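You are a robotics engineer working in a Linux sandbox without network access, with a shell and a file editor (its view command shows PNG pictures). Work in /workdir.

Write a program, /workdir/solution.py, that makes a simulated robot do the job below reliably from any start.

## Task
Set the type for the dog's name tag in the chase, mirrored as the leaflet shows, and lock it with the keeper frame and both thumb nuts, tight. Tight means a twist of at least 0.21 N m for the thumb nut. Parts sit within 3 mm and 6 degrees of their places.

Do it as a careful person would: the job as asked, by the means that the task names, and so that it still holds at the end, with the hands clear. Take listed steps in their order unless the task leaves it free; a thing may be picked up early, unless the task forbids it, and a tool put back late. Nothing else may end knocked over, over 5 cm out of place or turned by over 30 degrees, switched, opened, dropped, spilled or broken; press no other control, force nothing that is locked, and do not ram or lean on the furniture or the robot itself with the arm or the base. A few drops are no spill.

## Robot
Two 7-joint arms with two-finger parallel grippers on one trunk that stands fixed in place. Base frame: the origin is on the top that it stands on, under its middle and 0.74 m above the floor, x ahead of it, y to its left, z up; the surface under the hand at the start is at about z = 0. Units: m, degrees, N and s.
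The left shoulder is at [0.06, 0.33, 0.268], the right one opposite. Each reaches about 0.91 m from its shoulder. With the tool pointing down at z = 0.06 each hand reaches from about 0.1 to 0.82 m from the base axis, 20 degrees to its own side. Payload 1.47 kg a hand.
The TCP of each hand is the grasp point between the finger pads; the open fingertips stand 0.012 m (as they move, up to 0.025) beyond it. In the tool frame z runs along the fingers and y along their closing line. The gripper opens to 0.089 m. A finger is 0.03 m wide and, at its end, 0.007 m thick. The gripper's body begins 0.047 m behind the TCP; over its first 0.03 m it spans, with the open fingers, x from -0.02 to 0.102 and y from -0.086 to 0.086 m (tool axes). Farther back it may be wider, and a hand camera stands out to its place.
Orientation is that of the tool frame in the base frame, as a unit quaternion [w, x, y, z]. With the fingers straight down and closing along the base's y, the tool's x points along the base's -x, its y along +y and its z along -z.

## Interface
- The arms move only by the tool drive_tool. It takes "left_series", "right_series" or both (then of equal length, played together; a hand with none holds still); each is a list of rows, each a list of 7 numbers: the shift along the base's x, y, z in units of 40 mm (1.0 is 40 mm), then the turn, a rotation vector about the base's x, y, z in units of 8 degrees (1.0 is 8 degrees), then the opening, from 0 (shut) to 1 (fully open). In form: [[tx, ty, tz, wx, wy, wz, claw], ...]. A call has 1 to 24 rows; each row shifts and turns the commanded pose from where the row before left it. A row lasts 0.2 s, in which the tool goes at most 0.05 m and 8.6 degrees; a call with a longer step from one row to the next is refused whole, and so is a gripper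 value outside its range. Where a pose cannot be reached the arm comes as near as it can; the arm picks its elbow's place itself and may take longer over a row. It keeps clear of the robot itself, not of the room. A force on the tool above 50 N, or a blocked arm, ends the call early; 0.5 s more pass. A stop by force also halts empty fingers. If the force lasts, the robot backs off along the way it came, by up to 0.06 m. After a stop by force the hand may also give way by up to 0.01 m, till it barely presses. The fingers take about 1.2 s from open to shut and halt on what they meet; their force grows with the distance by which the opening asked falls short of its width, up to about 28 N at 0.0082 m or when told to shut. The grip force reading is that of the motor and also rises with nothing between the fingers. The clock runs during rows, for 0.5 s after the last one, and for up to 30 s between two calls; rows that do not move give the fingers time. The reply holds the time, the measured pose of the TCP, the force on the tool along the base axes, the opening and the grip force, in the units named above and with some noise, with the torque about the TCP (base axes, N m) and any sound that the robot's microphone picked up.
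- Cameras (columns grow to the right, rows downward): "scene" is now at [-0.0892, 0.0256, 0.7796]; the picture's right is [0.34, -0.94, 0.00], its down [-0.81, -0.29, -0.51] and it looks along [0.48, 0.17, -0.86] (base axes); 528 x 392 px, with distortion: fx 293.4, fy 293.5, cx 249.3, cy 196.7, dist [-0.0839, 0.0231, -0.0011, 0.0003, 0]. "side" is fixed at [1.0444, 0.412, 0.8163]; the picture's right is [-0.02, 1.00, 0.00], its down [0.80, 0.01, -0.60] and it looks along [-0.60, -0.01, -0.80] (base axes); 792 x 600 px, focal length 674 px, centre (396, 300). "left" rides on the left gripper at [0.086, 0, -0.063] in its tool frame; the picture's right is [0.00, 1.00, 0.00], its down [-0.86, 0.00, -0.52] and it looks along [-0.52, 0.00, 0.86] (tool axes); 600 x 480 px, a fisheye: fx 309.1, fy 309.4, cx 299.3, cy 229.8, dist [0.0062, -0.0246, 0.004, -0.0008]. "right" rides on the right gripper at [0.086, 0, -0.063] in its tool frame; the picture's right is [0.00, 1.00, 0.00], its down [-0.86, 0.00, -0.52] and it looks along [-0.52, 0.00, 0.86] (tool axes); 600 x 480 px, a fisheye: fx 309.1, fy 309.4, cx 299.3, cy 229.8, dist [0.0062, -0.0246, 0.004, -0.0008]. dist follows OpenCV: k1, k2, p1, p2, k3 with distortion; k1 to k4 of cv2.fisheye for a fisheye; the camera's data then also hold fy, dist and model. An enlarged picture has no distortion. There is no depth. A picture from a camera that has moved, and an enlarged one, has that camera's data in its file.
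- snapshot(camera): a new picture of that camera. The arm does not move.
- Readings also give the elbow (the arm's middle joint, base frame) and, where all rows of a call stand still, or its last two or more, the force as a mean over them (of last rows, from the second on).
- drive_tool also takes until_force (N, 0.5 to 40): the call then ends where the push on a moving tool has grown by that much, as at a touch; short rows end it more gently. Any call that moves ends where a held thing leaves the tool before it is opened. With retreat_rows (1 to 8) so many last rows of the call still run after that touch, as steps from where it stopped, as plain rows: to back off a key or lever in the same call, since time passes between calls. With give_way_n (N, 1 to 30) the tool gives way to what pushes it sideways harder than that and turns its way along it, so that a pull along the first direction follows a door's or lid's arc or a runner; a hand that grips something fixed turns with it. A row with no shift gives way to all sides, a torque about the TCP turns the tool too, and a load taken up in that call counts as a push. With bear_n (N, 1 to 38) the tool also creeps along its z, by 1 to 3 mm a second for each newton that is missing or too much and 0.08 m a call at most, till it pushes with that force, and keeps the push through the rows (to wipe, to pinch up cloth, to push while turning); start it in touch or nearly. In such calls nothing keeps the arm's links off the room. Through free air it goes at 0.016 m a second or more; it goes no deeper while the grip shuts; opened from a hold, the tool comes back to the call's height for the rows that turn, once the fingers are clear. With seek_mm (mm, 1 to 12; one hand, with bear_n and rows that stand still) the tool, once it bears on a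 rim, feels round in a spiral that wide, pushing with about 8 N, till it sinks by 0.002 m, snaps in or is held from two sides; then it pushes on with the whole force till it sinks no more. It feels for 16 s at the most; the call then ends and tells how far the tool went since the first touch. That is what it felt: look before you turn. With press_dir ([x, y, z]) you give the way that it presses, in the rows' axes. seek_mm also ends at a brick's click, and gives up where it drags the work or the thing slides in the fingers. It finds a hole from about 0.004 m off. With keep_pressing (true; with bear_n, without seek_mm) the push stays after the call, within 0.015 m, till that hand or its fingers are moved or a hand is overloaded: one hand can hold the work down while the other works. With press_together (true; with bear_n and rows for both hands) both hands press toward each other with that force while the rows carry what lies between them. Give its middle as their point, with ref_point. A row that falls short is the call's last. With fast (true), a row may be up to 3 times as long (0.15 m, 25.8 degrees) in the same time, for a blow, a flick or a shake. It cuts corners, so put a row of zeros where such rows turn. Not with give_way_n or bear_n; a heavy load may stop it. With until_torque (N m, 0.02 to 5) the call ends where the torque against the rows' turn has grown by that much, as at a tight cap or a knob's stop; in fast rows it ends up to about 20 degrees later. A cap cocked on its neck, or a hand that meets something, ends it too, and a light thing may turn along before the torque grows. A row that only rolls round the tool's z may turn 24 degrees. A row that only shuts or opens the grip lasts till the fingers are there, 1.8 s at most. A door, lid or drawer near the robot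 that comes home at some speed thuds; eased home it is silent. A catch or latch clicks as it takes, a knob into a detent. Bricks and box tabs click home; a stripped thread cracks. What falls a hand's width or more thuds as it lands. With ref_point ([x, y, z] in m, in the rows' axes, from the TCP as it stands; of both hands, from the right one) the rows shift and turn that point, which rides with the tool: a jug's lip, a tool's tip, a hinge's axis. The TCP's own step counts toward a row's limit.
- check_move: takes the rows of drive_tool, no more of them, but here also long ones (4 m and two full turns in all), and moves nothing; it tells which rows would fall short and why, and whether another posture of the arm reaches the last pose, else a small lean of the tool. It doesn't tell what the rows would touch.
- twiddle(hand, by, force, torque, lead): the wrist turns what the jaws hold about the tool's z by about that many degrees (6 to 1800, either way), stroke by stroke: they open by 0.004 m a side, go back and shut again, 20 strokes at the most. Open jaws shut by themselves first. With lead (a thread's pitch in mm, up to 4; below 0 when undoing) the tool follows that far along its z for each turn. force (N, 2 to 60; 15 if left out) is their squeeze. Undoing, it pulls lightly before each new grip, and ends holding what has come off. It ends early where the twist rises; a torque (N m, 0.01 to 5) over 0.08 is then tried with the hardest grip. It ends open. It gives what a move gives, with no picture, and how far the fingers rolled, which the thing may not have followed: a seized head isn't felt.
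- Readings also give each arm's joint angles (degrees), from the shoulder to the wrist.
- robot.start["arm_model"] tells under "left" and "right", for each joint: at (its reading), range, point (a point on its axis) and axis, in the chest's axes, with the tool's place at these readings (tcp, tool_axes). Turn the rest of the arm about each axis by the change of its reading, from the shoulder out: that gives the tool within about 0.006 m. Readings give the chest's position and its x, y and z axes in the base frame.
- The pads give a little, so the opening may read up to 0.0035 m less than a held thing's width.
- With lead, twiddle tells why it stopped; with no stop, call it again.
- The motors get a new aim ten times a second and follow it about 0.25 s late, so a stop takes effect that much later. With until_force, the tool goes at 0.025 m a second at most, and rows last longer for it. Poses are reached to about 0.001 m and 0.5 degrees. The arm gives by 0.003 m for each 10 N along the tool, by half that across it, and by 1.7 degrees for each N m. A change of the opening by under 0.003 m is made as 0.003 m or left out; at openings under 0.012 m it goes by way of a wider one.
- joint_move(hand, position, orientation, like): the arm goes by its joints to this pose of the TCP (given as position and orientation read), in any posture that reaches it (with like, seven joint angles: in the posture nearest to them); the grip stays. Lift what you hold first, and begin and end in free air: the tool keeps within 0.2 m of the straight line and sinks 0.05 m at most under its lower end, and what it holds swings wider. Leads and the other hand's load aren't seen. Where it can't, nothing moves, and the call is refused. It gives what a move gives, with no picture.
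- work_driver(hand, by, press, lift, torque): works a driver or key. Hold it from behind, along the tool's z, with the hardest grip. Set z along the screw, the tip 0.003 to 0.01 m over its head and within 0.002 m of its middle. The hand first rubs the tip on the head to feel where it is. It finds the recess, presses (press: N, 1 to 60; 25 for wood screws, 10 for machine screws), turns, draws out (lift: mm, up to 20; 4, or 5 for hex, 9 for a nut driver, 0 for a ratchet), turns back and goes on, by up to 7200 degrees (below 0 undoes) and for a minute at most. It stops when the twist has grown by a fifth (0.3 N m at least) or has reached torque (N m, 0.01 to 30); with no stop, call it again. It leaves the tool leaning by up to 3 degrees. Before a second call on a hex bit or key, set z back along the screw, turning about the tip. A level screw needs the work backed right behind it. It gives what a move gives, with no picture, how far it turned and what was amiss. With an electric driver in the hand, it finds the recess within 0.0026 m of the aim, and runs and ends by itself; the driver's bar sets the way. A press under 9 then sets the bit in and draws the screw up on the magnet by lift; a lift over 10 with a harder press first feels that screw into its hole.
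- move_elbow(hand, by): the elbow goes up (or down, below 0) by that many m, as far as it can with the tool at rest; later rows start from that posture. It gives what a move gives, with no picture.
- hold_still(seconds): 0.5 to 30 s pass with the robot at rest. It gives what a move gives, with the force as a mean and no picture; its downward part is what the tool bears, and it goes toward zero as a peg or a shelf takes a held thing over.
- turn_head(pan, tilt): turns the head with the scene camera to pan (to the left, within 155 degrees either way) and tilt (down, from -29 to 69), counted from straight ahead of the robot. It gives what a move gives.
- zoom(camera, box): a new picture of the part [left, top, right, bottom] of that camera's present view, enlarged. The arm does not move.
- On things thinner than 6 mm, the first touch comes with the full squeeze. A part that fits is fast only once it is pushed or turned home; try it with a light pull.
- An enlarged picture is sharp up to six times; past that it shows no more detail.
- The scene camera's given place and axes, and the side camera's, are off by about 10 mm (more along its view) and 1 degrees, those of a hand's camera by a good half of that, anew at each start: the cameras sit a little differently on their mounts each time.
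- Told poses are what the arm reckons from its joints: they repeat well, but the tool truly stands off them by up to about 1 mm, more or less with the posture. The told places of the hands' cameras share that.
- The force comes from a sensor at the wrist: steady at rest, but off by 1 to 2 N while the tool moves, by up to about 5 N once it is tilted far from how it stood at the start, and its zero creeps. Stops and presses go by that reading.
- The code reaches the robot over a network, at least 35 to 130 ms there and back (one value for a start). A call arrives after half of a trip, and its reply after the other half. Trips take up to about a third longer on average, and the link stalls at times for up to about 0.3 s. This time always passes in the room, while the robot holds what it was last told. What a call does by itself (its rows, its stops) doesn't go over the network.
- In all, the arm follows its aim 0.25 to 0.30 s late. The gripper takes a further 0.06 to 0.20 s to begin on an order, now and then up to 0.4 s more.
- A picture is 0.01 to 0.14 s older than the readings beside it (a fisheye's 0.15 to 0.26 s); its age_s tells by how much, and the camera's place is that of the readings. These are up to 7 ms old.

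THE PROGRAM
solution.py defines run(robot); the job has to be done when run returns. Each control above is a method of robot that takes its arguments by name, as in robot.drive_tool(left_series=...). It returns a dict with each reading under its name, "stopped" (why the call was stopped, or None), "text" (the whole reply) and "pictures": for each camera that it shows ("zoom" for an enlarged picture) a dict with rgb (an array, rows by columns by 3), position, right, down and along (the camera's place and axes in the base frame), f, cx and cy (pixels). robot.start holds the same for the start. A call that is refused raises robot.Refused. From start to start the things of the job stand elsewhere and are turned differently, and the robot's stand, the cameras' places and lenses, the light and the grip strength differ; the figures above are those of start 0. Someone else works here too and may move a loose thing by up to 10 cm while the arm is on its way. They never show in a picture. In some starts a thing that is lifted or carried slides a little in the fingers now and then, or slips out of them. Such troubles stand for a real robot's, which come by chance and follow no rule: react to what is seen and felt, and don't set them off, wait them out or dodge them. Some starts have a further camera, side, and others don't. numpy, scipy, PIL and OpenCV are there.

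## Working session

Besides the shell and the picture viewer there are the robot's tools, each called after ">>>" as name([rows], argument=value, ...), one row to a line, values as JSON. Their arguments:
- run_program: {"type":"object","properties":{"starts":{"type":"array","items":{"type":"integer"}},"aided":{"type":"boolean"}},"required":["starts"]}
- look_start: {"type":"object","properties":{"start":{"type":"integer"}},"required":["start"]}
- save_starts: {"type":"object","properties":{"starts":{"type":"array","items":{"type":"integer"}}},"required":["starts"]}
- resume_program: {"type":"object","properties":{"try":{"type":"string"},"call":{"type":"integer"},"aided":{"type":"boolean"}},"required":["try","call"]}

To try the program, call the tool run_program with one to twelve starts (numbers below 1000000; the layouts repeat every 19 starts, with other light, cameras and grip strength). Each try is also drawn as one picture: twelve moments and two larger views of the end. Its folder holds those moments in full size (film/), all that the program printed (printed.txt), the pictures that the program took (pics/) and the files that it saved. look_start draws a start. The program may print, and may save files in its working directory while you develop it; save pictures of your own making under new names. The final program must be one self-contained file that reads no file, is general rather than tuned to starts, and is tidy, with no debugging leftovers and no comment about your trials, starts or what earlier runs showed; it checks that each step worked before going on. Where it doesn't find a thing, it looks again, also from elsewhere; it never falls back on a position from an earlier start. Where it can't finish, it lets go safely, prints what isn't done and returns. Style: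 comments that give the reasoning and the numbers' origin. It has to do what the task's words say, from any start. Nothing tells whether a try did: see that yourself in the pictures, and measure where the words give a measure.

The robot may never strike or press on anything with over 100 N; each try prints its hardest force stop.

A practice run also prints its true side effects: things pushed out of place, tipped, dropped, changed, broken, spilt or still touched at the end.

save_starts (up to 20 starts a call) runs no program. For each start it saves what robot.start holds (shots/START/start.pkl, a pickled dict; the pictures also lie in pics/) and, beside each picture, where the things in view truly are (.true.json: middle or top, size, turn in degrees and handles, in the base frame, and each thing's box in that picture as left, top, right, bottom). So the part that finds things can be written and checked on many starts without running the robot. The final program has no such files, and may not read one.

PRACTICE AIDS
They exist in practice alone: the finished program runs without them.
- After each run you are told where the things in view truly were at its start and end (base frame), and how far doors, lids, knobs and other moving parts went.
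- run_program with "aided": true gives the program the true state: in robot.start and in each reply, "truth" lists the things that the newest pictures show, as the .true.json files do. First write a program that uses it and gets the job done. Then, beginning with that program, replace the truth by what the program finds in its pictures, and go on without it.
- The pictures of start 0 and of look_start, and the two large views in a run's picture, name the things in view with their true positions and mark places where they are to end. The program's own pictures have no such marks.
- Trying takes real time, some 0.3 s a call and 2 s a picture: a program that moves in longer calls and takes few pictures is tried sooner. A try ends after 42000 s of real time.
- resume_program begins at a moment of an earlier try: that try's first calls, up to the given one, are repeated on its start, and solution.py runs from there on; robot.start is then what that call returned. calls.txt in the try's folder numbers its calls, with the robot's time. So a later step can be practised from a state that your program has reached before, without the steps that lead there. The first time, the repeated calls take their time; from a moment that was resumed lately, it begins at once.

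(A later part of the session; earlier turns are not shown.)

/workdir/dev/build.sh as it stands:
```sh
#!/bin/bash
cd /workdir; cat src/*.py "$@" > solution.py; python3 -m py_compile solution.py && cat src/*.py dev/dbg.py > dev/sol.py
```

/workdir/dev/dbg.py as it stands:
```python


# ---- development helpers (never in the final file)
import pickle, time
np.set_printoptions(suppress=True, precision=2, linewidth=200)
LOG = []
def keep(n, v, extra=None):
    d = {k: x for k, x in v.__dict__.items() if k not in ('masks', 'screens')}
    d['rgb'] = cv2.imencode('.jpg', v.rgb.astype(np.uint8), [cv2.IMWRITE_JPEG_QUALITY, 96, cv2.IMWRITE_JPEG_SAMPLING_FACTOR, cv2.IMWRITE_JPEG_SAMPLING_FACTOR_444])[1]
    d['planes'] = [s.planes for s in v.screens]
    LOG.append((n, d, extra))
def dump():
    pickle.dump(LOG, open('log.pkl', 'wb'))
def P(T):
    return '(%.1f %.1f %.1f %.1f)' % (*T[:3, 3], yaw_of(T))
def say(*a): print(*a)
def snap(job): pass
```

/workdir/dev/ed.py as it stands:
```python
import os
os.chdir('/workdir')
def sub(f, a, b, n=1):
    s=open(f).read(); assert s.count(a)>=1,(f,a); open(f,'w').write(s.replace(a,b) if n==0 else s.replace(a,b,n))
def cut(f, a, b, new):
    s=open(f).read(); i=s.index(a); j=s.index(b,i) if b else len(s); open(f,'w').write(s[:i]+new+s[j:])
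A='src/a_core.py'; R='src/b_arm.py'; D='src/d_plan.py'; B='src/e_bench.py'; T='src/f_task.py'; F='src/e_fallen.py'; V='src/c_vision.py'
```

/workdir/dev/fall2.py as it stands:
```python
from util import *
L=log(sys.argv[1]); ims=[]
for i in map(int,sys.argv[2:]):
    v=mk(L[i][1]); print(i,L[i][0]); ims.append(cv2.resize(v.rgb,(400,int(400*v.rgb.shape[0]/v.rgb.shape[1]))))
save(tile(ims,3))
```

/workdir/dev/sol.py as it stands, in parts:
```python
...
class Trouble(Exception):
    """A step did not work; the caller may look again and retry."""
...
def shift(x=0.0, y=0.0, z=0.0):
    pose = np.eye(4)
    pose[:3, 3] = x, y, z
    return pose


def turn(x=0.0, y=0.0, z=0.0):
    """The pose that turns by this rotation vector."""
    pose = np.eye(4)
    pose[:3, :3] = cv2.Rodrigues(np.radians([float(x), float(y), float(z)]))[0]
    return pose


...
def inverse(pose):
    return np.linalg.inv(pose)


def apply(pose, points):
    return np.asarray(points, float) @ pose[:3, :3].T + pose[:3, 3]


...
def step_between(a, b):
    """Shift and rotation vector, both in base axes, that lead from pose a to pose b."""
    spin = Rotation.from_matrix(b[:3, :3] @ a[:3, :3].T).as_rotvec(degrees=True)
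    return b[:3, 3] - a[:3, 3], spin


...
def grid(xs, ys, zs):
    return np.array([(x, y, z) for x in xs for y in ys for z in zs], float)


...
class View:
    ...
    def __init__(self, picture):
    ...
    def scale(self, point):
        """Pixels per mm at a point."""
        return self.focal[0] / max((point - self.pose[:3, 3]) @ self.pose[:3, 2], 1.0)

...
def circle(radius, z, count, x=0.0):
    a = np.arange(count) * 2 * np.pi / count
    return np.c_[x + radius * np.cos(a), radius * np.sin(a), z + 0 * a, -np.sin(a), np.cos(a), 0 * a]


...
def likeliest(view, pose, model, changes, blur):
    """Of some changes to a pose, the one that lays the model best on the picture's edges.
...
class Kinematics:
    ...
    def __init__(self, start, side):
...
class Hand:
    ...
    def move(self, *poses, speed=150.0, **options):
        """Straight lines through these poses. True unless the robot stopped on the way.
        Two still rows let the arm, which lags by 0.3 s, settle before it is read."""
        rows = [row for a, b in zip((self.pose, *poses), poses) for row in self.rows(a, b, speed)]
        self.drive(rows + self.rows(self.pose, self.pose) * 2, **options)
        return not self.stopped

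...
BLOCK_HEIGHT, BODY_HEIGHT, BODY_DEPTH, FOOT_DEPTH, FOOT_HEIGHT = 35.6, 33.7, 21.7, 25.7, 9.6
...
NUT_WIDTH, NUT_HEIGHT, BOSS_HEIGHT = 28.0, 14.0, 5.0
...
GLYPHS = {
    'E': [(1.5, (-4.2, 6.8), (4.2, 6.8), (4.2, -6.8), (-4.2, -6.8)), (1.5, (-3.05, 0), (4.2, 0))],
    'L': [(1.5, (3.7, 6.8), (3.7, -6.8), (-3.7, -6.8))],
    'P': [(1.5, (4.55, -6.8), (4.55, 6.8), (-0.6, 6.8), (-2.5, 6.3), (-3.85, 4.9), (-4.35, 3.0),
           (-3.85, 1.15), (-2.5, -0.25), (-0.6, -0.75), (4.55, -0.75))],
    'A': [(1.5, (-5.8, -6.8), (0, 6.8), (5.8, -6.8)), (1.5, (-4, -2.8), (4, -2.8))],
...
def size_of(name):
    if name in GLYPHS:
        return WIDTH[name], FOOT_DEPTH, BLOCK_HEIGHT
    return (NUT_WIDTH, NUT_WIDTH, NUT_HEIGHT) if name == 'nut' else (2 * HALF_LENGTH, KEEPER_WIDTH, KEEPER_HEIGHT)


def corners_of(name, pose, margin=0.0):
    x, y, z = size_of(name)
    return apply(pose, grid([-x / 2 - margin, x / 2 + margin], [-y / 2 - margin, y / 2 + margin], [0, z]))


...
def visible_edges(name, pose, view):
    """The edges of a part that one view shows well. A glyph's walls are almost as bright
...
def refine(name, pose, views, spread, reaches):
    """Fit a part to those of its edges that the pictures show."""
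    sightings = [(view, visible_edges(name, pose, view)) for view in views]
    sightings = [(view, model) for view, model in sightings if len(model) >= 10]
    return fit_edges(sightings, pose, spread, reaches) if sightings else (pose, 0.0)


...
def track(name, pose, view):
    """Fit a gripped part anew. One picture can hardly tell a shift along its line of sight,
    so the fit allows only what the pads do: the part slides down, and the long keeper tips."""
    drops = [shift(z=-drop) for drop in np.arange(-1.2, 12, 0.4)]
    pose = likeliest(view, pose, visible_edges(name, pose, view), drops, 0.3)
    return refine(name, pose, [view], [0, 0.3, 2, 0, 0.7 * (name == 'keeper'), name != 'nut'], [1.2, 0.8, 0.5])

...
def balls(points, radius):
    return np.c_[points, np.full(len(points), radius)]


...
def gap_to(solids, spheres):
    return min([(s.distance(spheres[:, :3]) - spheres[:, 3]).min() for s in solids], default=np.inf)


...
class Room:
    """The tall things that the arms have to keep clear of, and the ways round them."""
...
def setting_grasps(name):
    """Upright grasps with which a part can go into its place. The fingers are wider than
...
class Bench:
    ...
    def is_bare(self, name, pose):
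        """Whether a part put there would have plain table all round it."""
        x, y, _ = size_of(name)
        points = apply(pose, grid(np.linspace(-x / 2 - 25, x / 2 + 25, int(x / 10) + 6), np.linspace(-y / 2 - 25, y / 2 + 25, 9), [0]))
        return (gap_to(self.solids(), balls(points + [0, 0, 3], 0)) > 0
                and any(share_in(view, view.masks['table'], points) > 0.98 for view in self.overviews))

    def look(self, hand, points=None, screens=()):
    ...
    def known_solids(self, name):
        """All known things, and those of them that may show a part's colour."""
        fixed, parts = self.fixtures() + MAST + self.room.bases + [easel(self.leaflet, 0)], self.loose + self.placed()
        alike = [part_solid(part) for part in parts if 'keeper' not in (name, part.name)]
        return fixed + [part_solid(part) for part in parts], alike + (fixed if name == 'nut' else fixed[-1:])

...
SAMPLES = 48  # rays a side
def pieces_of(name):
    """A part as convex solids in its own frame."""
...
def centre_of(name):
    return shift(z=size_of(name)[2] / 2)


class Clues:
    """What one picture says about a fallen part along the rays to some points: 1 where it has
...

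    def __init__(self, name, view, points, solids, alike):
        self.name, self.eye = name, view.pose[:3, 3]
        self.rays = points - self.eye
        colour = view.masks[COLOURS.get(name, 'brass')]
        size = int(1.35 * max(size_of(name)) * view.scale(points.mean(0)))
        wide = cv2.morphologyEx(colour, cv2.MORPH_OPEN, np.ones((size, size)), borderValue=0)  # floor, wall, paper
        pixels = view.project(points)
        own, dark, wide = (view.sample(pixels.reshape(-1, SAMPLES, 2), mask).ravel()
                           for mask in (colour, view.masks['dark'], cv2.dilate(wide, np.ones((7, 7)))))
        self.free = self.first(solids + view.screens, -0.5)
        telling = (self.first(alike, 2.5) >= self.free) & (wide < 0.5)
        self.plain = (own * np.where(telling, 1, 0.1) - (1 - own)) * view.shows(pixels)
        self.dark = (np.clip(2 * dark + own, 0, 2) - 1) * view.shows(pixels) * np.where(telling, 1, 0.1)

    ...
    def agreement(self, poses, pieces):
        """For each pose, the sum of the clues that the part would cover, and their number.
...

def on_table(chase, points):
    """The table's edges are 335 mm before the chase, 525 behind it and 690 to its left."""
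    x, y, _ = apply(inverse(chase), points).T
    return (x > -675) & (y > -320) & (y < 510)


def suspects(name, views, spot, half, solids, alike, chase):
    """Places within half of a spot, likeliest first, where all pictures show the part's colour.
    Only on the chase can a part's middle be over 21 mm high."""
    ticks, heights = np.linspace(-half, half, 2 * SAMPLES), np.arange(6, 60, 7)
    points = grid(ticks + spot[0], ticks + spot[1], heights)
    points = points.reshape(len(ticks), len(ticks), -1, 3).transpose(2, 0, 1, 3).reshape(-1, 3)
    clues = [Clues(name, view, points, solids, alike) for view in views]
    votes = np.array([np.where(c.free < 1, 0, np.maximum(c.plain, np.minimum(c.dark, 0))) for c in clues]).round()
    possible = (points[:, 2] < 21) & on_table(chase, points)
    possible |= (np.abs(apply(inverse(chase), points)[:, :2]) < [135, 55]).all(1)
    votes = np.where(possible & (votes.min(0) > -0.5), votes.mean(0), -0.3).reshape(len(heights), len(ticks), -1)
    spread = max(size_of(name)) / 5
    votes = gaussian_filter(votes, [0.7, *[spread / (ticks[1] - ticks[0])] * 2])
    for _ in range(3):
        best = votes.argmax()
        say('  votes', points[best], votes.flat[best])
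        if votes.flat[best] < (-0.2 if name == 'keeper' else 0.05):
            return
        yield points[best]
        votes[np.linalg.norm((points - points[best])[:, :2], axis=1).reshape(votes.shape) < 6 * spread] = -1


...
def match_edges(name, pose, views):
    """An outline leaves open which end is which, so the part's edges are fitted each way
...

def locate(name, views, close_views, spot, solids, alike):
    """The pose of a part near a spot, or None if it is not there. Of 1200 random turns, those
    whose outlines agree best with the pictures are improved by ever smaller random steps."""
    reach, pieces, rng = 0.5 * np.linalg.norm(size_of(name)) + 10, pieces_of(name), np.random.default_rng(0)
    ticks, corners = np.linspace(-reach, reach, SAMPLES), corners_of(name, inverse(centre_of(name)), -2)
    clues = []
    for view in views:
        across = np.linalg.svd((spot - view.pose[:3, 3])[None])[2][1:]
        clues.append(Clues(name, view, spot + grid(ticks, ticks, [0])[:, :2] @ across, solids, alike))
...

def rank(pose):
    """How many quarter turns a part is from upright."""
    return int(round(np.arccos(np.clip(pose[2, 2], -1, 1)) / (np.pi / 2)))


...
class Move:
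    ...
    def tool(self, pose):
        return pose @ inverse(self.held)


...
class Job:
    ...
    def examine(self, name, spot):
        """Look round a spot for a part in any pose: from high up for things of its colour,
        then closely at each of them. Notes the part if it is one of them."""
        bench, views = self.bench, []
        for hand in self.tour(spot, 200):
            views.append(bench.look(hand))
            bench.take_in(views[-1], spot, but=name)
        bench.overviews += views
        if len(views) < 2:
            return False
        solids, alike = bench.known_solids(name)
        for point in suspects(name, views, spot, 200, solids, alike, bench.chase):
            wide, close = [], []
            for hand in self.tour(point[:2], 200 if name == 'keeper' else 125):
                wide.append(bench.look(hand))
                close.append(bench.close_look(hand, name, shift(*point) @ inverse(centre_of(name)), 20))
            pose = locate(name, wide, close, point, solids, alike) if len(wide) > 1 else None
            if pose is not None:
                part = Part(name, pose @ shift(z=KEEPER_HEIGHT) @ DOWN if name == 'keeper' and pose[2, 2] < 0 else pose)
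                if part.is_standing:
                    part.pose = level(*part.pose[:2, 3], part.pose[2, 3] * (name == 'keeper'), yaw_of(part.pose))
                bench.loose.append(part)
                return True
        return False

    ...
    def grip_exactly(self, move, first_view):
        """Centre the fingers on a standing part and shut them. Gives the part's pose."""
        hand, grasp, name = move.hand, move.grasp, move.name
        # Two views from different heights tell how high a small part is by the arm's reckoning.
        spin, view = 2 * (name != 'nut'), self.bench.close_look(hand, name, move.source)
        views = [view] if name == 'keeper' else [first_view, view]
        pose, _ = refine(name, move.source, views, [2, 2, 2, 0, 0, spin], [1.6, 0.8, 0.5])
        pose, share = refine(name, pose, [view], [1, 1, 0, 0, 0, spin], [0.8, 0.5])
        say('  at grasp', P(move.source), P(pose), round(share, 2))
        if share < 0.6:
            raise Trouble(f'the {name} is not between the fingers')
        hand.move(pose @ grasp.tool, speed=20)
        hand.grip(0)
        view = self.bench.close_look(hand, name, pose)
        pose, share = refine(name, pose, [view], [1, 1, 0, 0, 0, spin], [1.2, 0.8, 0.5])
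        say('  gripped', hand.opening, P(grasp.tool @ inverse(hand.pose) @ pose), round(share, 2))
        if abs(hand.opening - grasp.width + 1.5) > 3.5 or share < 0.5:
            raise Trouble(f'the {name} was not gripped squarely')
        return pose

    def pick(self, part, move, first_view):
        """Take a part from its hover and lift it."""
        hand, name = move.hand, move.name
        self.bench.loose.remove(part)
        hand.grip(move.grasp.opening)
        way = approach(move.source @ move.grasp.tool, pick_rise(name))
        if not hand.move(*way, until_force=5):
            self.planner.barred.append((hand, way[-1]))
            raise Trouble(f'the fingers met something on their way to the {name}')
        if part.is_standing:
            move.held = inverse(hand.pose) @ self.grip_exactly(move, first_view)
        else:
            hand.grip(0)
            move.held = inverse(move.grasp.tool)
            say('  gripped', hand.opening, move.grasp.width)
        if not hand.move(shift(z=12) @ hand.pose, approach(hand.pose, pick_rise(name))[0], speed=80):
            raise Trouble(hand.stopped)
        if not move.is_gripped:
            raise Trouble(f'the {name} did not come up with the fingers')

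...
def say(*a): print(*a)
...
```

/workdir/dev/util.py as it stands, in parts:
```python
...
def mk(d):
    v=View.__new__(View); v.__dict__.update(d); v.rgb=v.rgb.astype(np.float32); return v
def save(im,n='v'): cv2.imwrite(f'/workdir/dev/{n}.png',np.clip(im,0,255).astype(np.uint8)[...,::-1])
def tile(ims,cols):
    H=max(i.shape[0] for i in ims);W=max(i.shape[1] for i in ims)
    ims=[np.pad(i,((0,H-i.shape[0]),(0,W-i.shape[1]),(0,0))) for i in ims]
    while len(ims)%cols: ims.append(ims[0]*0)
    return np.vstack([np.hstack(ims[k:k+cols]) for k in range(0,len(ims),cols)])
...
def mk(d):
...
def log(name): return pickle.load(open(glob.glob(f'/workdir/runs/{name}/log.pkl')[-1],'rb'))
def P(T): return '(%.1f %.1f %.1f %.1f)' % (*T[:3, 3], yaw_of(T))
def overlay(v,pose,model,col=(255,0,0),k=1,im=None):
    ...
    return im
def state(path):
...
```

```bash
cd /workdir; cd dev; cat > loc_bench.py <<'E'
from util import *
import sol, time
def case(run,st,name,end,spot,truth,axis): return run,st,name,end,spot,truth,axis
RIM=((309.7,38.9,14),(.73,-.68,0))
C=[case('040_start39','039_start39/state_558.pkl','nut',e,s,*RIM) for e,s in ((9,(307.9,39.8,13)),(30,(321,35.8,6)),(50,(325.3,40,13)),(65,(316.8,40,20)),(157,(321,31.6,6)),(180,(325.3,40,13)))]
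C+=[case('039_start39','039_start39/state_558.pkl','nut',e,s,*RIM) for e,s in ((161,(303,19,20)),(212,(311,36,20)))]
C+=[case('040_start39','040_start39/state_1705.pkl','nut',188,(170,-290.8,20),(169.2,-289.5,14),(.97,-.26,0)),
 case('040_start39','040_start39/state_1767.pkl','nut',201,(393.8,-301,6),(392.2,-296.8,7),(0,0,1)),
 case('040_start39','040_start39/state_1807.pkl','nut',214,(246,-404,6),(247.3,-405.7,7),(0,0,-1)),
 case('040_start39','040_start39/state_1846.pkl','nut',226,(330.8,-125.6,13),(330.1,-125.9,14),(-.72,.7,0)),
 case('040_start39','039_start39/state_558.pkl','nut',21,(39,-440,20),None,None),
 case('040_start39','039_start39/state_558.pkl','nut',83,(830,-680,13),None,None),
 case('040_start39','039_start39/state_558.pkl','nut',101,(565,-869,6),None,None),
 case('039_start39','039_start39/state_330.pkl','A',84,(191,30,6),(194,31.9,17.8),(0,0,1)),
 case('039_start39','039_start39/state_518.pkl','keeper',144,(215.6,-167,27),(247.7,-203.5,26),(0,0,1))]
sel=[int(a) for a in sys.argv[1:]] or range(len(C)); logs={}
for k in sel:
    run,st,name,end,spot,truth,axis=C[k]
    L=logs.setdefault(run,None) or log(run); logs[run]=L
    b=state(st).bench; b.room.bases=Room(b.hands).bases
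    V=[mk(L[i][1]) for i in range(end-6,end)]; t=time.time()
    p=sol.locate(name,V[0::2],V[1::2],np.array(spot,float),b) if hasattr(sol,'hull_of') else sol.locate(name,V[0::2],V[1::2],np.array(spot,float),*b.known_solids(name))
    if p is None: print(k,name,'none','OK' if truth is None else 'MISS',round(time.time()-t))
    else: print(k,name,'FALSE' if truth is None else ((p@centre_of(name))[:3,3]-truth,round(np.degrees(np.arccos(np.clip(p[:3,2]@axis/np.linalg.norm(axis),-1,1))))),round(time.time()-t))
E
cat > e1.py <<'E'
from ed import *
cut(F,"def locate(","def rank(",'''def hull_of(name):
    """The points on which a part may rest, from its middle."""
    if name == 'nut':
        points = np.vstack([circle(r, z, 16)[:, :3] for r, z in ((7, 0), (14, BOSS_HEIGHT), (14, NUT_HEIGHT))])
    else:
        points = corners_of(name, shift())
        points[1::2, 1] *= BODY_DEPTH / FOOT_DEPTH if name in GLYPHS else 1
    return points - centre_of(name)[:3, 3]


def locate(name, views, close_views, spot, bench):
    """The pose of a part near a spot, or None if it is not there. Of 1200 random poses, those
    whose outlines agree best with the pictures are improved by ever smaller random steps."""
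    reach, pieces, hull = 0.5 * np.linalg.norm(size_of(name)) + 14, pieces_of(name), hull_of(name)
    ticks, rng, clues = np.linspace(-reach, reach, SAMPLES), np.random.default_rng(0), []
    for view in views:
        across = np.linalg.svd((spot - view.pose[:3, 3])[None])[2][1:]
        clues.append(Clues(name, view, spot + grid(ticks, ticks, [0])[:, :2] @ across, *bench.known_solids(name)))
    # With nothing else to rest on, the part touches the table.
    highest = 1.5 if gap_to(bench.solids(), balls(spot[None], reach - 8)) > 0 else 60

    def settled(middles):
        lowest = (middles[..., 2, :3] @ hull.T).min(-1)
        middles[..., 2, 3] = np.clip(middles[..., 2, 3] + lowest, -1.5, highest) - lowest
        return middles

    def rate(middles):
        chunks = np.array_split(middles @ inverse(centre_of(name)), len(middles) // 10 + 1)
        return sum(np.hstack([c.agreement(chunk, pieces) for chunk in chunks]) for c in clues)

    def steps(count, move, spin):
        step = np.tile(np.eye(4), (count, 1, 1))
        sizes = rng.normal(size=(count, 6)) * (rng.random((count, 6)) < 0.6)
        step[:, :3, 3] = sizes[:, :3] * move
        step[:, :3, :3] = Rotation.from_rotvec(sizes[:, 3:] * spin, degrees=True).as_matrix()
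        return step

    middles = shift(*spot) @ steps(1200, reach / 7, 0)
    middles[:, :3, :3] = Rotation.random(1200, random_state=0).as_matrix()
    middles = settled(middles)[np.argsort(-rate(middles)[0])]
    for keep, size in ((24, 1), (24, 1), (16, 0.8), (16, 0.6), (12, 0.5), (12, 0.4), (8, 0.3), (6, 0.3), (6, 0.2),
                       (4, 0.2), (4, 0.15), (4, 0.1), (3, 0.1), (3, 0.06)):
        trials = settled(middles[:keep, None] @ steps(keep * 40, reach / 7 * size, 12 * size).reshape(keep, 40, 4, 4))
        trials[:, 0] = middles[:keep]
        values = rate(trials.reshape(-1, 4, 4))[0].reshape(keep, 40)
        middles = trials[np.arange(keep), values.argmax(1)][np.argsort(-values.max(1))]
    for middle in middles:
        pose, share = match_edges(name, middle @ inverse(centre_of(name)), close_views)
        (value,), (count,) = rate((pose @ centre_of(name))[None])
        say('  suspect', spot, middle[:3, 3], middle[:3, 2], (pose @ centre_of(name))[:3, 3], pose[:3, 2], round(value), round(value / max(count, 200), 2), round(share, 2))
        # Right poses score 0.6 to 0.95 by the outline and about 0.5 or more by the edges.
        if value > 0.45 * max(count, 200) and share > 0.4:
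            return pose
    return None


''')
sub(T,"locate(name, wide, close, point, solids, alike)","locate(name, wide, close, point, bench)")
sub(T,"""        solids, alike = bench.known_solids(name)
        for point in suspects(name, views, spot, 200, solids, alike, bench.chase):""","""        for point in suspects(name, views, spot, bench):""")
sub(F,"def suspects(name, views, spot, half, solids, alike, chase):","def suspects(name, views, spot, bench):")
sub(F,"Places within half of a spot","Places within 200 mm of a spot")
sub(F,"np.linspace(-half, half, 2 * SAMPLES)","np.linspace(-200, 200, 2 * SAMPLES)")
sub(F,"clues = [Clues(name, view, points, solids, alike) for view in views]","clues = [Clues(name, view, points, bench) for view in views]")
sub(F,"@ across, *bench.known_solids(name)))","@ across, bench))")
sub(F,"on_table(chase, points)\n    possible |= (np.abs(apply(inverse(chase), points)","on_table(bench.chase, points)\n    possible |= (np.abs(apply(inverse(bench.chase), points)")
sub(F,"""    def __init__(self, name, view, points, solids, alike):
        self.name, self.eye = name, view.pose[:3, 3]
""","""    def __init__(self, name, view, points, bench):
        self.name, self.eye = name, view.pose[:3, 3]
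        solids, alike = bench.known_solids(name)
""")
E
python3 e1.py; ./build.sh; (python3 loc_bench.py 0 1 2 3 4 5 6 7 > o1.txt &  python3 loc_bench.py 8 9 10 11 12 13 14 15 16 > o2.txt; wait); cat o1.txt o2.txt | grep -v ways
```

```text
  suspect [307.9  39.8  13. ] [311.61  37.65  14.53] [ 0.76 -0.6   0.26] [312.66  37.79  13.45] [-0.74  0.59 -0.32] 136 0.56 0.34
  suspect [307.9  39.8  13. ] [311.52  36.66  14.32] [ 0.71 -0.65  0.26] [311.87  38.5   14.34] [ 0.77 -0.61  0.2 ] 203 0.78 0.33
  suspect [307.9  39.8  13. ] [311.21  36.99  14.43] [ 0.7  -0.68  0.23] [310.57  38.72  14.35] [ 0.74 -0.66  0.07] 200 0.74 0.42
0 nut (array([ 0.87, -0.18,  0.35]), 4) 26
  suspect [321.   35.8   6. ] [310.38  37.81  14.18] [ 0.67 -0.74  0.09] [309.3   38.39  14.29] [ 0.73 -0.68  0.  ] 182 0.68 0.53
1 nut (array([-0.4 , -0.51,  0.29]), 0) 21
  suspect [325.3  40.   13. ] [309.61  37.98  13.57] [ 0.73 -0.69  0.03] [309.41  38.31  14.4 ] [ 0.73 -0.68  0.  ] 178 0.69 0.54
2 nut (array([-0.29, -0.59,  0.4 ]), 0) 23
  suspect [316.8  40.   20. ] [309.84  38.15  14.52] [ 0.73 -0.68  0.04] [309.43  38.58  14.71] [ 0.72 -0.69  0.03] 170 0.75 0.52
3 nut (array([-0.27, -0.32,  0.71]), 2) 23
  suspect [321.   31.6   6. ] [310.1   38.24  13.47] [ 0.71 -0.71  0.05] [309.34  38.84  14.54] [ 0.74 -0.68 -0.  ] 163 0.66 0.55
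4 nut (array([-0.36, -0.06,  0.54]), 0) 22
  suspect [325.3  40.   13. ] [310.19  38.52  13.98] [ 0.69 -0.72 -0.01] [309.68  38.87  14.68] [ 0.73 -0.68  0.01] 174 0.7 0.54
5 nut (array([-0.02, -0.03,  0.68]), 0) 28
  suspect [303.  19.  20.] [308.3   39.64  12.97] [ 0.82 -0.56 -0.09] [309.72  39.19  13.01] [ 0.73 -0.68  0.  ] 222 0.71 0.58
6 nut (array([ 0.02,  0.29, -0.99]), 0) 25
  suspect [311.  36.  20.] [310.73  37.3   13.35] [ 0.68 -0.72  0.16] [309.74  38.89  14.7 ] [ 0.73 -0.68  0.04] 201 0.81 0.46
7 nut (array([ 0.04, -0.01,  0.7 ]), 2) 25
  suspect [ 170.  -290.8   20. ] [ 167.61 -290.15   15.01] [ 0.96 -0.26 -0.12] [ 169.14 -289.52   14.19] [ 0.97 -0.26 -0.  ] 183 0.65 0.62
8 nut (array([-0.06, -0.02,  0.19]), 0) 24
  suspect [ 393.8 -301.     6. ] [ 392.32 -296.75    5.74] [ 0.03 -0.01  1.  ] [ 392.2  -296.77    6.23] [ 0. -0.  1.] 699 0.91 0.75
9 nut (array([-0.  ,  0.03, -0.77]), 0) 26
  suspect [ 246. -404.    6.] [ 247.14 -406.06    5.91] [ 0.01  0.01 -1.  ] [ 247.5 -405.9    6.5] [ 0.03 -0.02 -1.  ] 652 0.91 0.48
10 nut (array([ 0.2, -0.2, -0.5]), 2) 24
  suspect [ 330.8 -125.6   13. ] [ 328.93 -125.6    12.54] [-0.71  0.69  0.15] [ 330.09 -125.87   13.2 ] [-0.72  0.69  0.01] 254 0.77 0.53
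11 nut (array([-0.01,  0.03, -0.8 ]), 1) 26
  suspect [  39. -440.   20.] [  43.04 -392.35   16.81] [-0.83  0.44 -0.33] [  44.09 -389.9    16.79] [-0.79  0.55 -0.28] 15 0.07 0.24
  suspect [  39. -440.   20.] [  41.89 -392.25   16.96] [-0.59 -0.73 -0.35] [  41.2  -388.56   13.74] [0.56 0.82 0.13] 15 0.08 0.35
  suspect [  39. -440.   20.] [  44.38 -394.22   16.4 ] [-0.62 -0.77 -0.16] [  44.38 -393.35   18.14] [-0.48 -0.75 -0.45] 17 0.09 0.27
12 nut none OK 23
  suspect [ 830. -680.   13.] [ 832.09 -699.6    16.44] [ 0.83 -0.47 -0.29] [ 832.28 -700.82   14.62] [ 0.79 -0.58 -0.21] 146 0.73 0.21
  suspect [ 830. -680.   13.] [ 827.6  -698.54   16.77] [ 0.9  -0.32 -0.3 ] [ 827.43 -697.59   16.5 ] [ 0.84 -0.2  -0.5 ] -149 -0.26 0.22
  suspect [ 830. -680.   13.] [ 836.76 -700.81   15.68] [ 0.87 -0.46 -0.2 ] [ 839.78 -701.99   12.66] [ 0.78 -0.62  0.11] 121 0.6 0.25
13 nut none OK 26
  suspect [ 565. -869.    6.] [ 579.61 -850.24   14.69] [ 0.97  0.   -0.26] [ 580.29 -849.39   16.2 ] [ 0.96  0.1  -0.28] 264 0.69 0.24
  suspect [ 565. -869.    6.] [ 585.06 -850.77    9.93] [0.26 0.18 0.95] [ 585.18 -850.78    8.82] [-0.34 -0.35 -0.87] 163 0.42 0.27
  suspect [ 565. -869.    6.] [ 570.7  -873.28   15.01] [0.24 0.9  0.37] [ 570.47 -872.61   14.23] [0.35 0.84 0.42] 190 0.45 0.28
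14 nut none OK 27
  suspect [191.  30.   6.] [194.07  32.08  16.71] [0.01 0.02 1.  ] [194.05  31.87  17.3 ] [0. 0. 1.] 493 0.73 0.64
15 A (array([ 0.05, -0.03, -0.5 ]), 0) 14
  suspect [ 215.6 -167.    27. ] [ 247.44 -203.53   25.45] [ 0.13  0.11 -0.99] [ 247.71 -203.5    25.88] [-0. -0. -1.] 475 0.83 0.91
16 keeper (array([ 0.01,  0.  , -0.12]), 180) 7
```

```bash
cd /workdir; sed -n '52,89p' runs/039_start39/say.txt | cut -c1-150; cd dev; python3 fall2.py 039_start39 50 51 52 60 62 64
```

```text
[238 269s L44]   tracked [ 0.   -0.03  0.03 -0.   -0.    0.27] 1.0
[240 272s L45]   tracked [-0.   -0.02  0.03 -0.    0.    0.16] 0.97
[240 272s L45]   in False (0.6 -0.6 -0.5 -0.1) [-0.72  1.71  3.31]
[241 274s L45]   slid False (-0.4 -0.7 -0.7 -0.1)
[244 277s L46]   set L (0.0 -0.6 0.0 0.3) 0.96
[244 277s L46] ADV 3  
[253 290s L50] P left [ 8.6   0.   38.57  0.   -0.   -1.   21.7 ] 58 True (245.4 -200.1 12.0 -44.8) [0. 0. 1.]
[255 295s L51]   at grasp (-71.1 70.4 0.0 97.0) (-71.3 70.5 0.1 96.9) 0.98
[258 298s L52]   gripped 22.0 (0.5 0.2 0.2 -0.7) 0.98
[263 309s L53]   tracked [ 0.    0.91  0.    0.   -0.    1.57] 0.44
[263 309s L53]   TROUBLE the P has slid far in the fingers
[263 309s L53] ADV 3  
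[263 309s L53]   recover 22.0 (253.7 -209.7 113.3 -43.7)
[269 324s L53]   down True [-0.3  -0.05 -0.84] [-0.2 -0.1  0. ]
[276 338s L54]   set bone (0.4 0.3 0.0 0.1) 1.0
[277 338s L55]   set E (0.3 0.1 0.0 0.2) 0.78
[278 338s L56]   set L (0.2 -0.3 0.0 0.2) 1.0
[278 338s L56] ADV 3  
[285 351s L58] P left [ 8.6   0.   38.57  0.   -0.   -1.   21.7 ] 58 True (245.4 -200.1 12.0 -44.8) [0. 0. 1.]
[287 355s L59]   at grasp (-70.3 71.9 0.0 97.9) (-70.6 71.7 -0.2 97.7) 0.95
[290 358s L60]   gripped 22.0 (0.2 0.1 -0.2 -0.1) 0.93
[295 369s L61]   tracked [-0.   -0.13 -1.33 -0.    0.   -0.18] 0.64
[296 369s L62]   chase (248.9 -204.3 22.2 -45.0)
[298 372s L63]   tracked [ 0.   -0.01 -0.04 -0.    0.    0.63] 0.62
[299 372s L64]   chase (248.7 -204.1 22.4 -45.0)
[301 374s L65]   tracked [ 0.    0.01 -0.02 -0.    0.    0.27] 0.63
[303 377s L66]   tracked [ 0.    0.01  0.31  0.   -0.    0.32] 0.68
[303 377s L66]   in False (-0.4 0.2 -1.4 0.3) [-0.6   0.87  2.08]
[304 379s L66]   slid False (-1.7 0.2 -1.3 0.3)
[307 383s L67]   set P (0.1 0.1 0.0 0.5) 0.99
[307 383s L67] ADV 4  
[312 386s L69] A left [ 7.6   0.   38.57  0.   -0.   -1.   21.7 ] 30 True (258.1 -212.8 12.0 -44.8) [0. 0. 1.]
[314 391s L70]   at grasp (193.0 32.2 0.0 -21.2) (193.2 32.4 0.2 -21.3) 0.96
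[317 394s L71]   gripped 22.0 (-0.0 0.1 -0.7 -0.0) 0.97
[321 399s L72]   tracked [ 0.    0.03 -1.12  0.   -0.    0.25] 0.84
[322 399s L73]   chase (248.8 -204.2 22.2 -44.9)
[324 403s L74]   tracked [-0.    0.02 -0.01  0.   -0.   -0.1 ] 0.99
[325 403s L75]   chase (248.7 -204.2 22.2 -44.9)
50 look/close_look/grip_exactly
51 look/close_look/grip_exactly
52 look/close_look/check_hold
60 look/close_look/check_hold
62 look/close_look/check_hold
64 look/close_look/check_hold
```

View /workdir/dev/v.png

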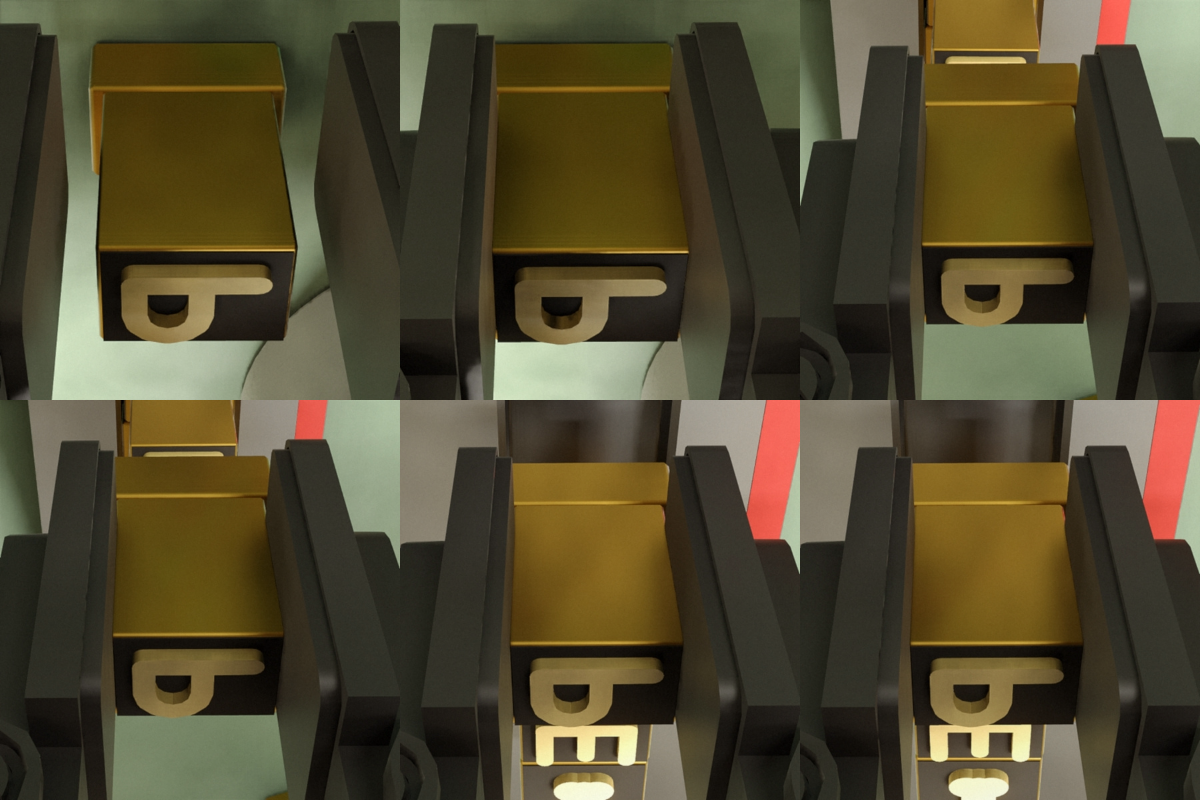

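```bash
cd /workdir/dev; cat > t4.py <<'E'
from util import *
L=log('039_start39'); g=setting_grasps('P')[0]; ims=[]
for i in (51,52,59,60,62,64,65):
    v=mk(L[i][1]); T=L[i][2]; p0=T@inverse(g.tool)
    best=None
    for tilt in range(-12,13,3):
      for dz in (-3,0):
        p=p0@shift(z=20+dz)@turn(y=tilt)@shift(z=-20)
        p,s=refine('P',p,[v],[1.5,1,1.5,2,6,3],[2.5,1.5,1,0.6])
        if best is None or s>best[0]: best=(s,p)
    s,p=best; d=inverse(p0@shift(z=20))@p@shift(z=20)
    t,st=track('P',p0,v)
    print(i,L[i][0][-12:],round(s,2),np.r_[step_between(np.eye(4),d)],'track',round(st,2),np.r_[step_between(np.eye(4),inverse(p0)@t)])
    if i in(51,52,60): ims.append(cv2.resize(overlay(v,t,visible_edges('P',t,v)),(600,600)))
save(tile(ims,3))
E
python3 t4.py
```

```text
51 grip_exactly 0.97 [ 0.11  0.09  0.08 -0.14 -0.38 -0.3 ] track 0.93 [ 0.    0.13  0.06  0.   -0.   -0.82]
52 k/check_hold 0.97 [ 0.34 -0.08  0.29 -0.66  0.14  0.29] track 0.96 [-0.    0.06 -0.01  0.    0.   -0.27]
59 grip_exactly 0.93 [ 0.35  0.13 -0.13  0.08 -0.09 -0.17] track 0.9 [ 0.    0.09 -0.38  0.    0.   -0.13]
60 k/check_hold 0.98 [ 0.69 -0.06  0.15 -0.53  0.51  0.32] track 0.94 [ 0.    0.04 -0.48  0.    0.   -0.25]
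62 k/check_hold 0.97 [ 0.72  0.09  0.14  0.03  0.52 -0.07] track 0.94 [ 0.    0.05 -0.55 -0.   -0.   -0.02]
64 k/check_hold 0.98 [ 0.71  0.04  0.13 -0.17  0.49  0.02] track 0.95 [ 0.    0.04 -0.54 -0.   -0.   -0.07]
65 k/check_hold 0.97 [ 0.67  0.03  0.17 -0.19  0.53  0.17] track 0.99 [-0.    0.04 -0.46  0.    0.   -0.38]
```

View /workdir/dev/v.png

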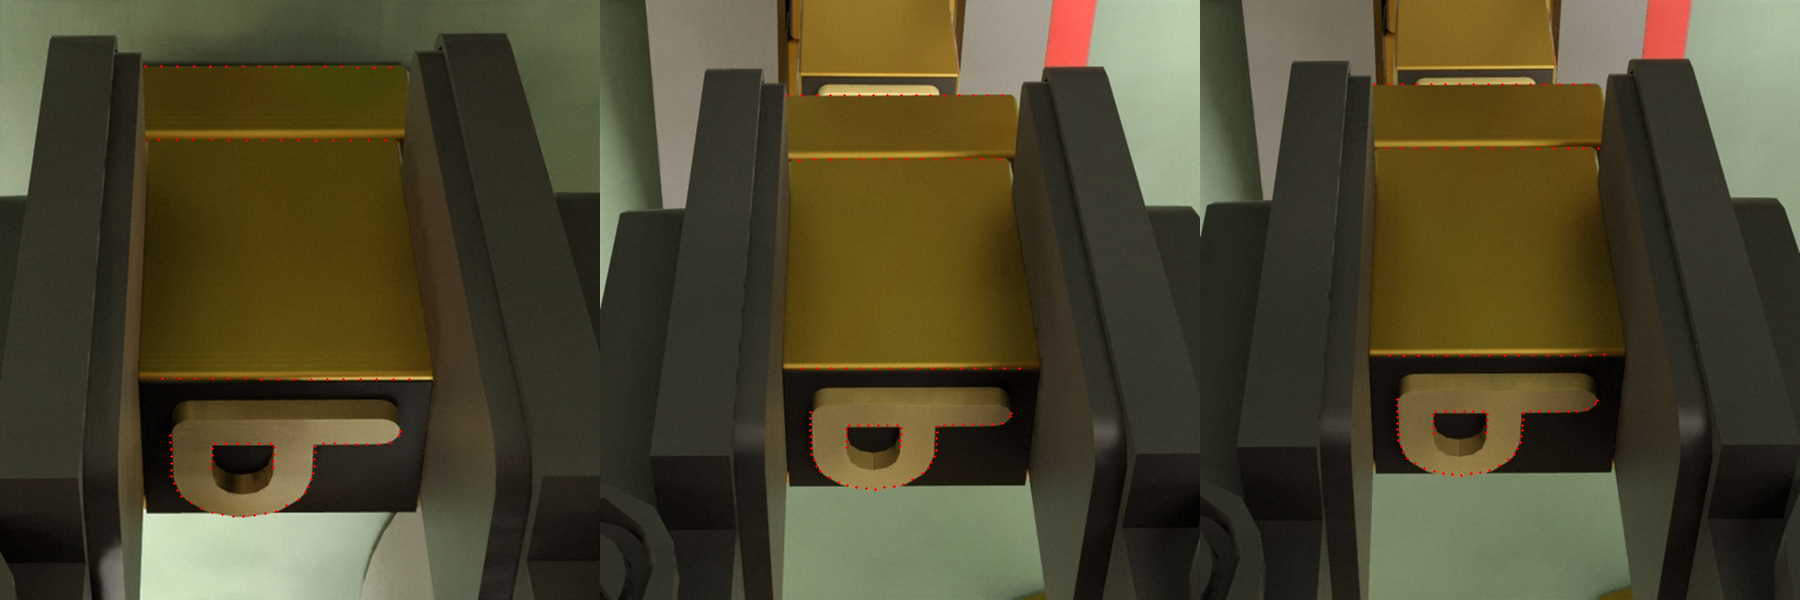

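```bash
cd /workdir/dev; cat > t4.py <<'E'
from util import *
L=log('039_start39'); j=state('039_start39/state_263.pkl'); m=j.move; g=m.grasp
print(np.r_[step_between(np.eye(4),g.tool@m.held)])
v=mk(L[52][1]); T=L[52][2]; p0=T@m.held
model=visible_edges('P',p0,v)
drops = [shift(z=-drop) for drop in np.arange(-1.2, 12, 0.4)]
p1=likeliest(v,p0,model,drops,0.3); print(P(inverse(p0)@p1))
t,st=track('P',p0,v); print(st,np.r_[step_between(np.eye(4),inverse(p0)@t)])
import glob
ims=[overlay(v,p,model) for p in (p0,p1,t)]
save(tile([cv2.resize(i,(600,600)) for i in ims],3)); print(v.rgb.shape, v.scale(p0[:3,3]))
E
python3 t4.py
```

```text
[-0.88  1.35 -0.68  0.01  0.16 -1.16]
(-0.0 -0.0 0.0 0.0)
0.42857142857142855 [ 0.    0.91  0.01  0.   -0.    1.45]
(600, 600, 3) 9.07068079857509
```

View /workdir/dev/v.png

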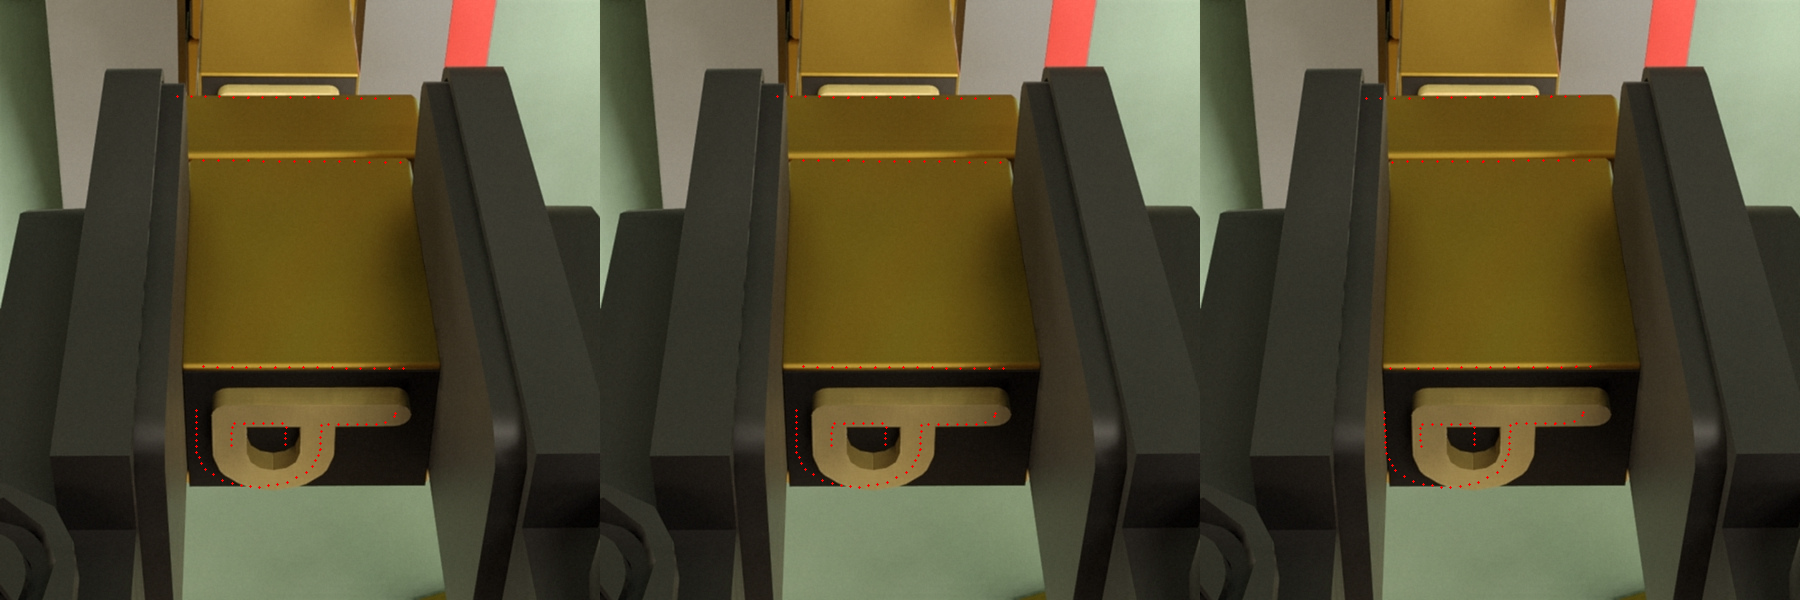

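```bash
cd /workdir/dev; cat > e1.py <<'E'
from ed import *
sub(T,"""            move.held = inverse(hand.pose) @ self.grip_exactly(move, first_view)
""","""            self.grip_exactly(move, first_view)
""")
sub(T,"""and shut them. Gives the part's pose.\"\"\"""","""and shut them.\"\"\"""")
sub(T,"""            raise Trouble(f'the {name} was not gripped squarely')
        return pose
""","""            raise Trouble(f'the {name} was not gripped squarely')
        move.held = inverse(hand.pose) @ pose
""")
sub(B,'''        """Whether a part put there would have plain table all round it."""''','''        """Whether a part put there would have plain table all round it, and room for a hand."""''')
sub(B,"""        return (gap_to(self.solids(), balls(points + [0, 0, 3], 0)) > 0
""","""        return (gap_to(self.solids(), balls(points + [0, 0, 3], 0)) > 0
                and gap_to(self.room.bases, balls(pose[None, :3, 3], 90)) > 0
""")
E
python3 e1.py; ./build.sh; cat plan_all.py; grep -n "hand.pose" ../src/*.py | grep "self\.[a-z_]*(.*hand.pose\|hand.pose.*self\.[a-z_]*(" | cut -c1-190
```

```text
from setup_ import *
for s in map(int,sys.argv[1:]):
    H,room,b=setup(s)
    out=f'== {s} start gaps'
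    for h in H:
        T=h.kinematics.forward(h.start)[0]; q=h.start
        if T[2,3]<340 and abs(q[2])<15:
            q1=h.kinematics.solve(shift(z=340-T[2,3])@T); q=q if q1 is None else q1
        def g(q):
            t,p,a=h.kinematics.forward(q); B=np.vstack([arm_balls(p,a),carried(t,np.vstack([HAND_BALLS,finger_balls(88)]))]); return gap_to([easel(b.leaflet,0)],B),gap_to(room.furniture[1:],B)
        out+=' %s'%np.min([g(x) for x in np.linspace(q,room.parked[h],15)],0).round()
        h.joints=room.parked[h]; h.pose=h.kinematics.forward(h.joints)[0]
    pl=Planner(b); t=time.time()
    for name,place in STEPS:
        for k in range(3):
            part=min(b.named(name),key=lambda p:apart(p.pose,b.chase@place))
            try: m=pl.plan(part,place)
            except Trouble as e: out+=f'\n  FAIL {name} {P(part.pose)}'; b.loose.remove(part); break
            h=m.hand; rs=''
            for o in H:
                if o is not h and o.joints is not room.parked[o]:
                    r=room.route(o,room.parked[o],finger_balls(40)); rs+='p'+('X' if r is None else str(len(r))); o.joints=room.parked[o]
            for T,load in((approach(m.source@m.grasp.tool,pick_rise(name))[0],m.grasp.fingers),(approach(m.goal@m.grasp.tool)[0],np.vstack([m.grasp.fingers,m.grasp.load]))):
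                q=h.kinematics.solve(T); r=room.route(h,q,load); rs+='X' if r is None else str(len(r)); h.joints=q
            out+=f' | {name} {h.side[0]} {m.cost:.0f} r{rs}'+('' if m.final else f' {m.grasp.key}->')
            b.loose.remove(part)
            if m.final: b.seated.append(Part(name,place)); break
            b.loose.append(Part(name,m.goal))
    print(out,f'{time.time()-t:.0f}s',flush=True)
../src/f_task.py:526:            nut = self.find_on_stud(hand, level(*nut[:3, 3], yaw_of(hand.pose)), stud)
```

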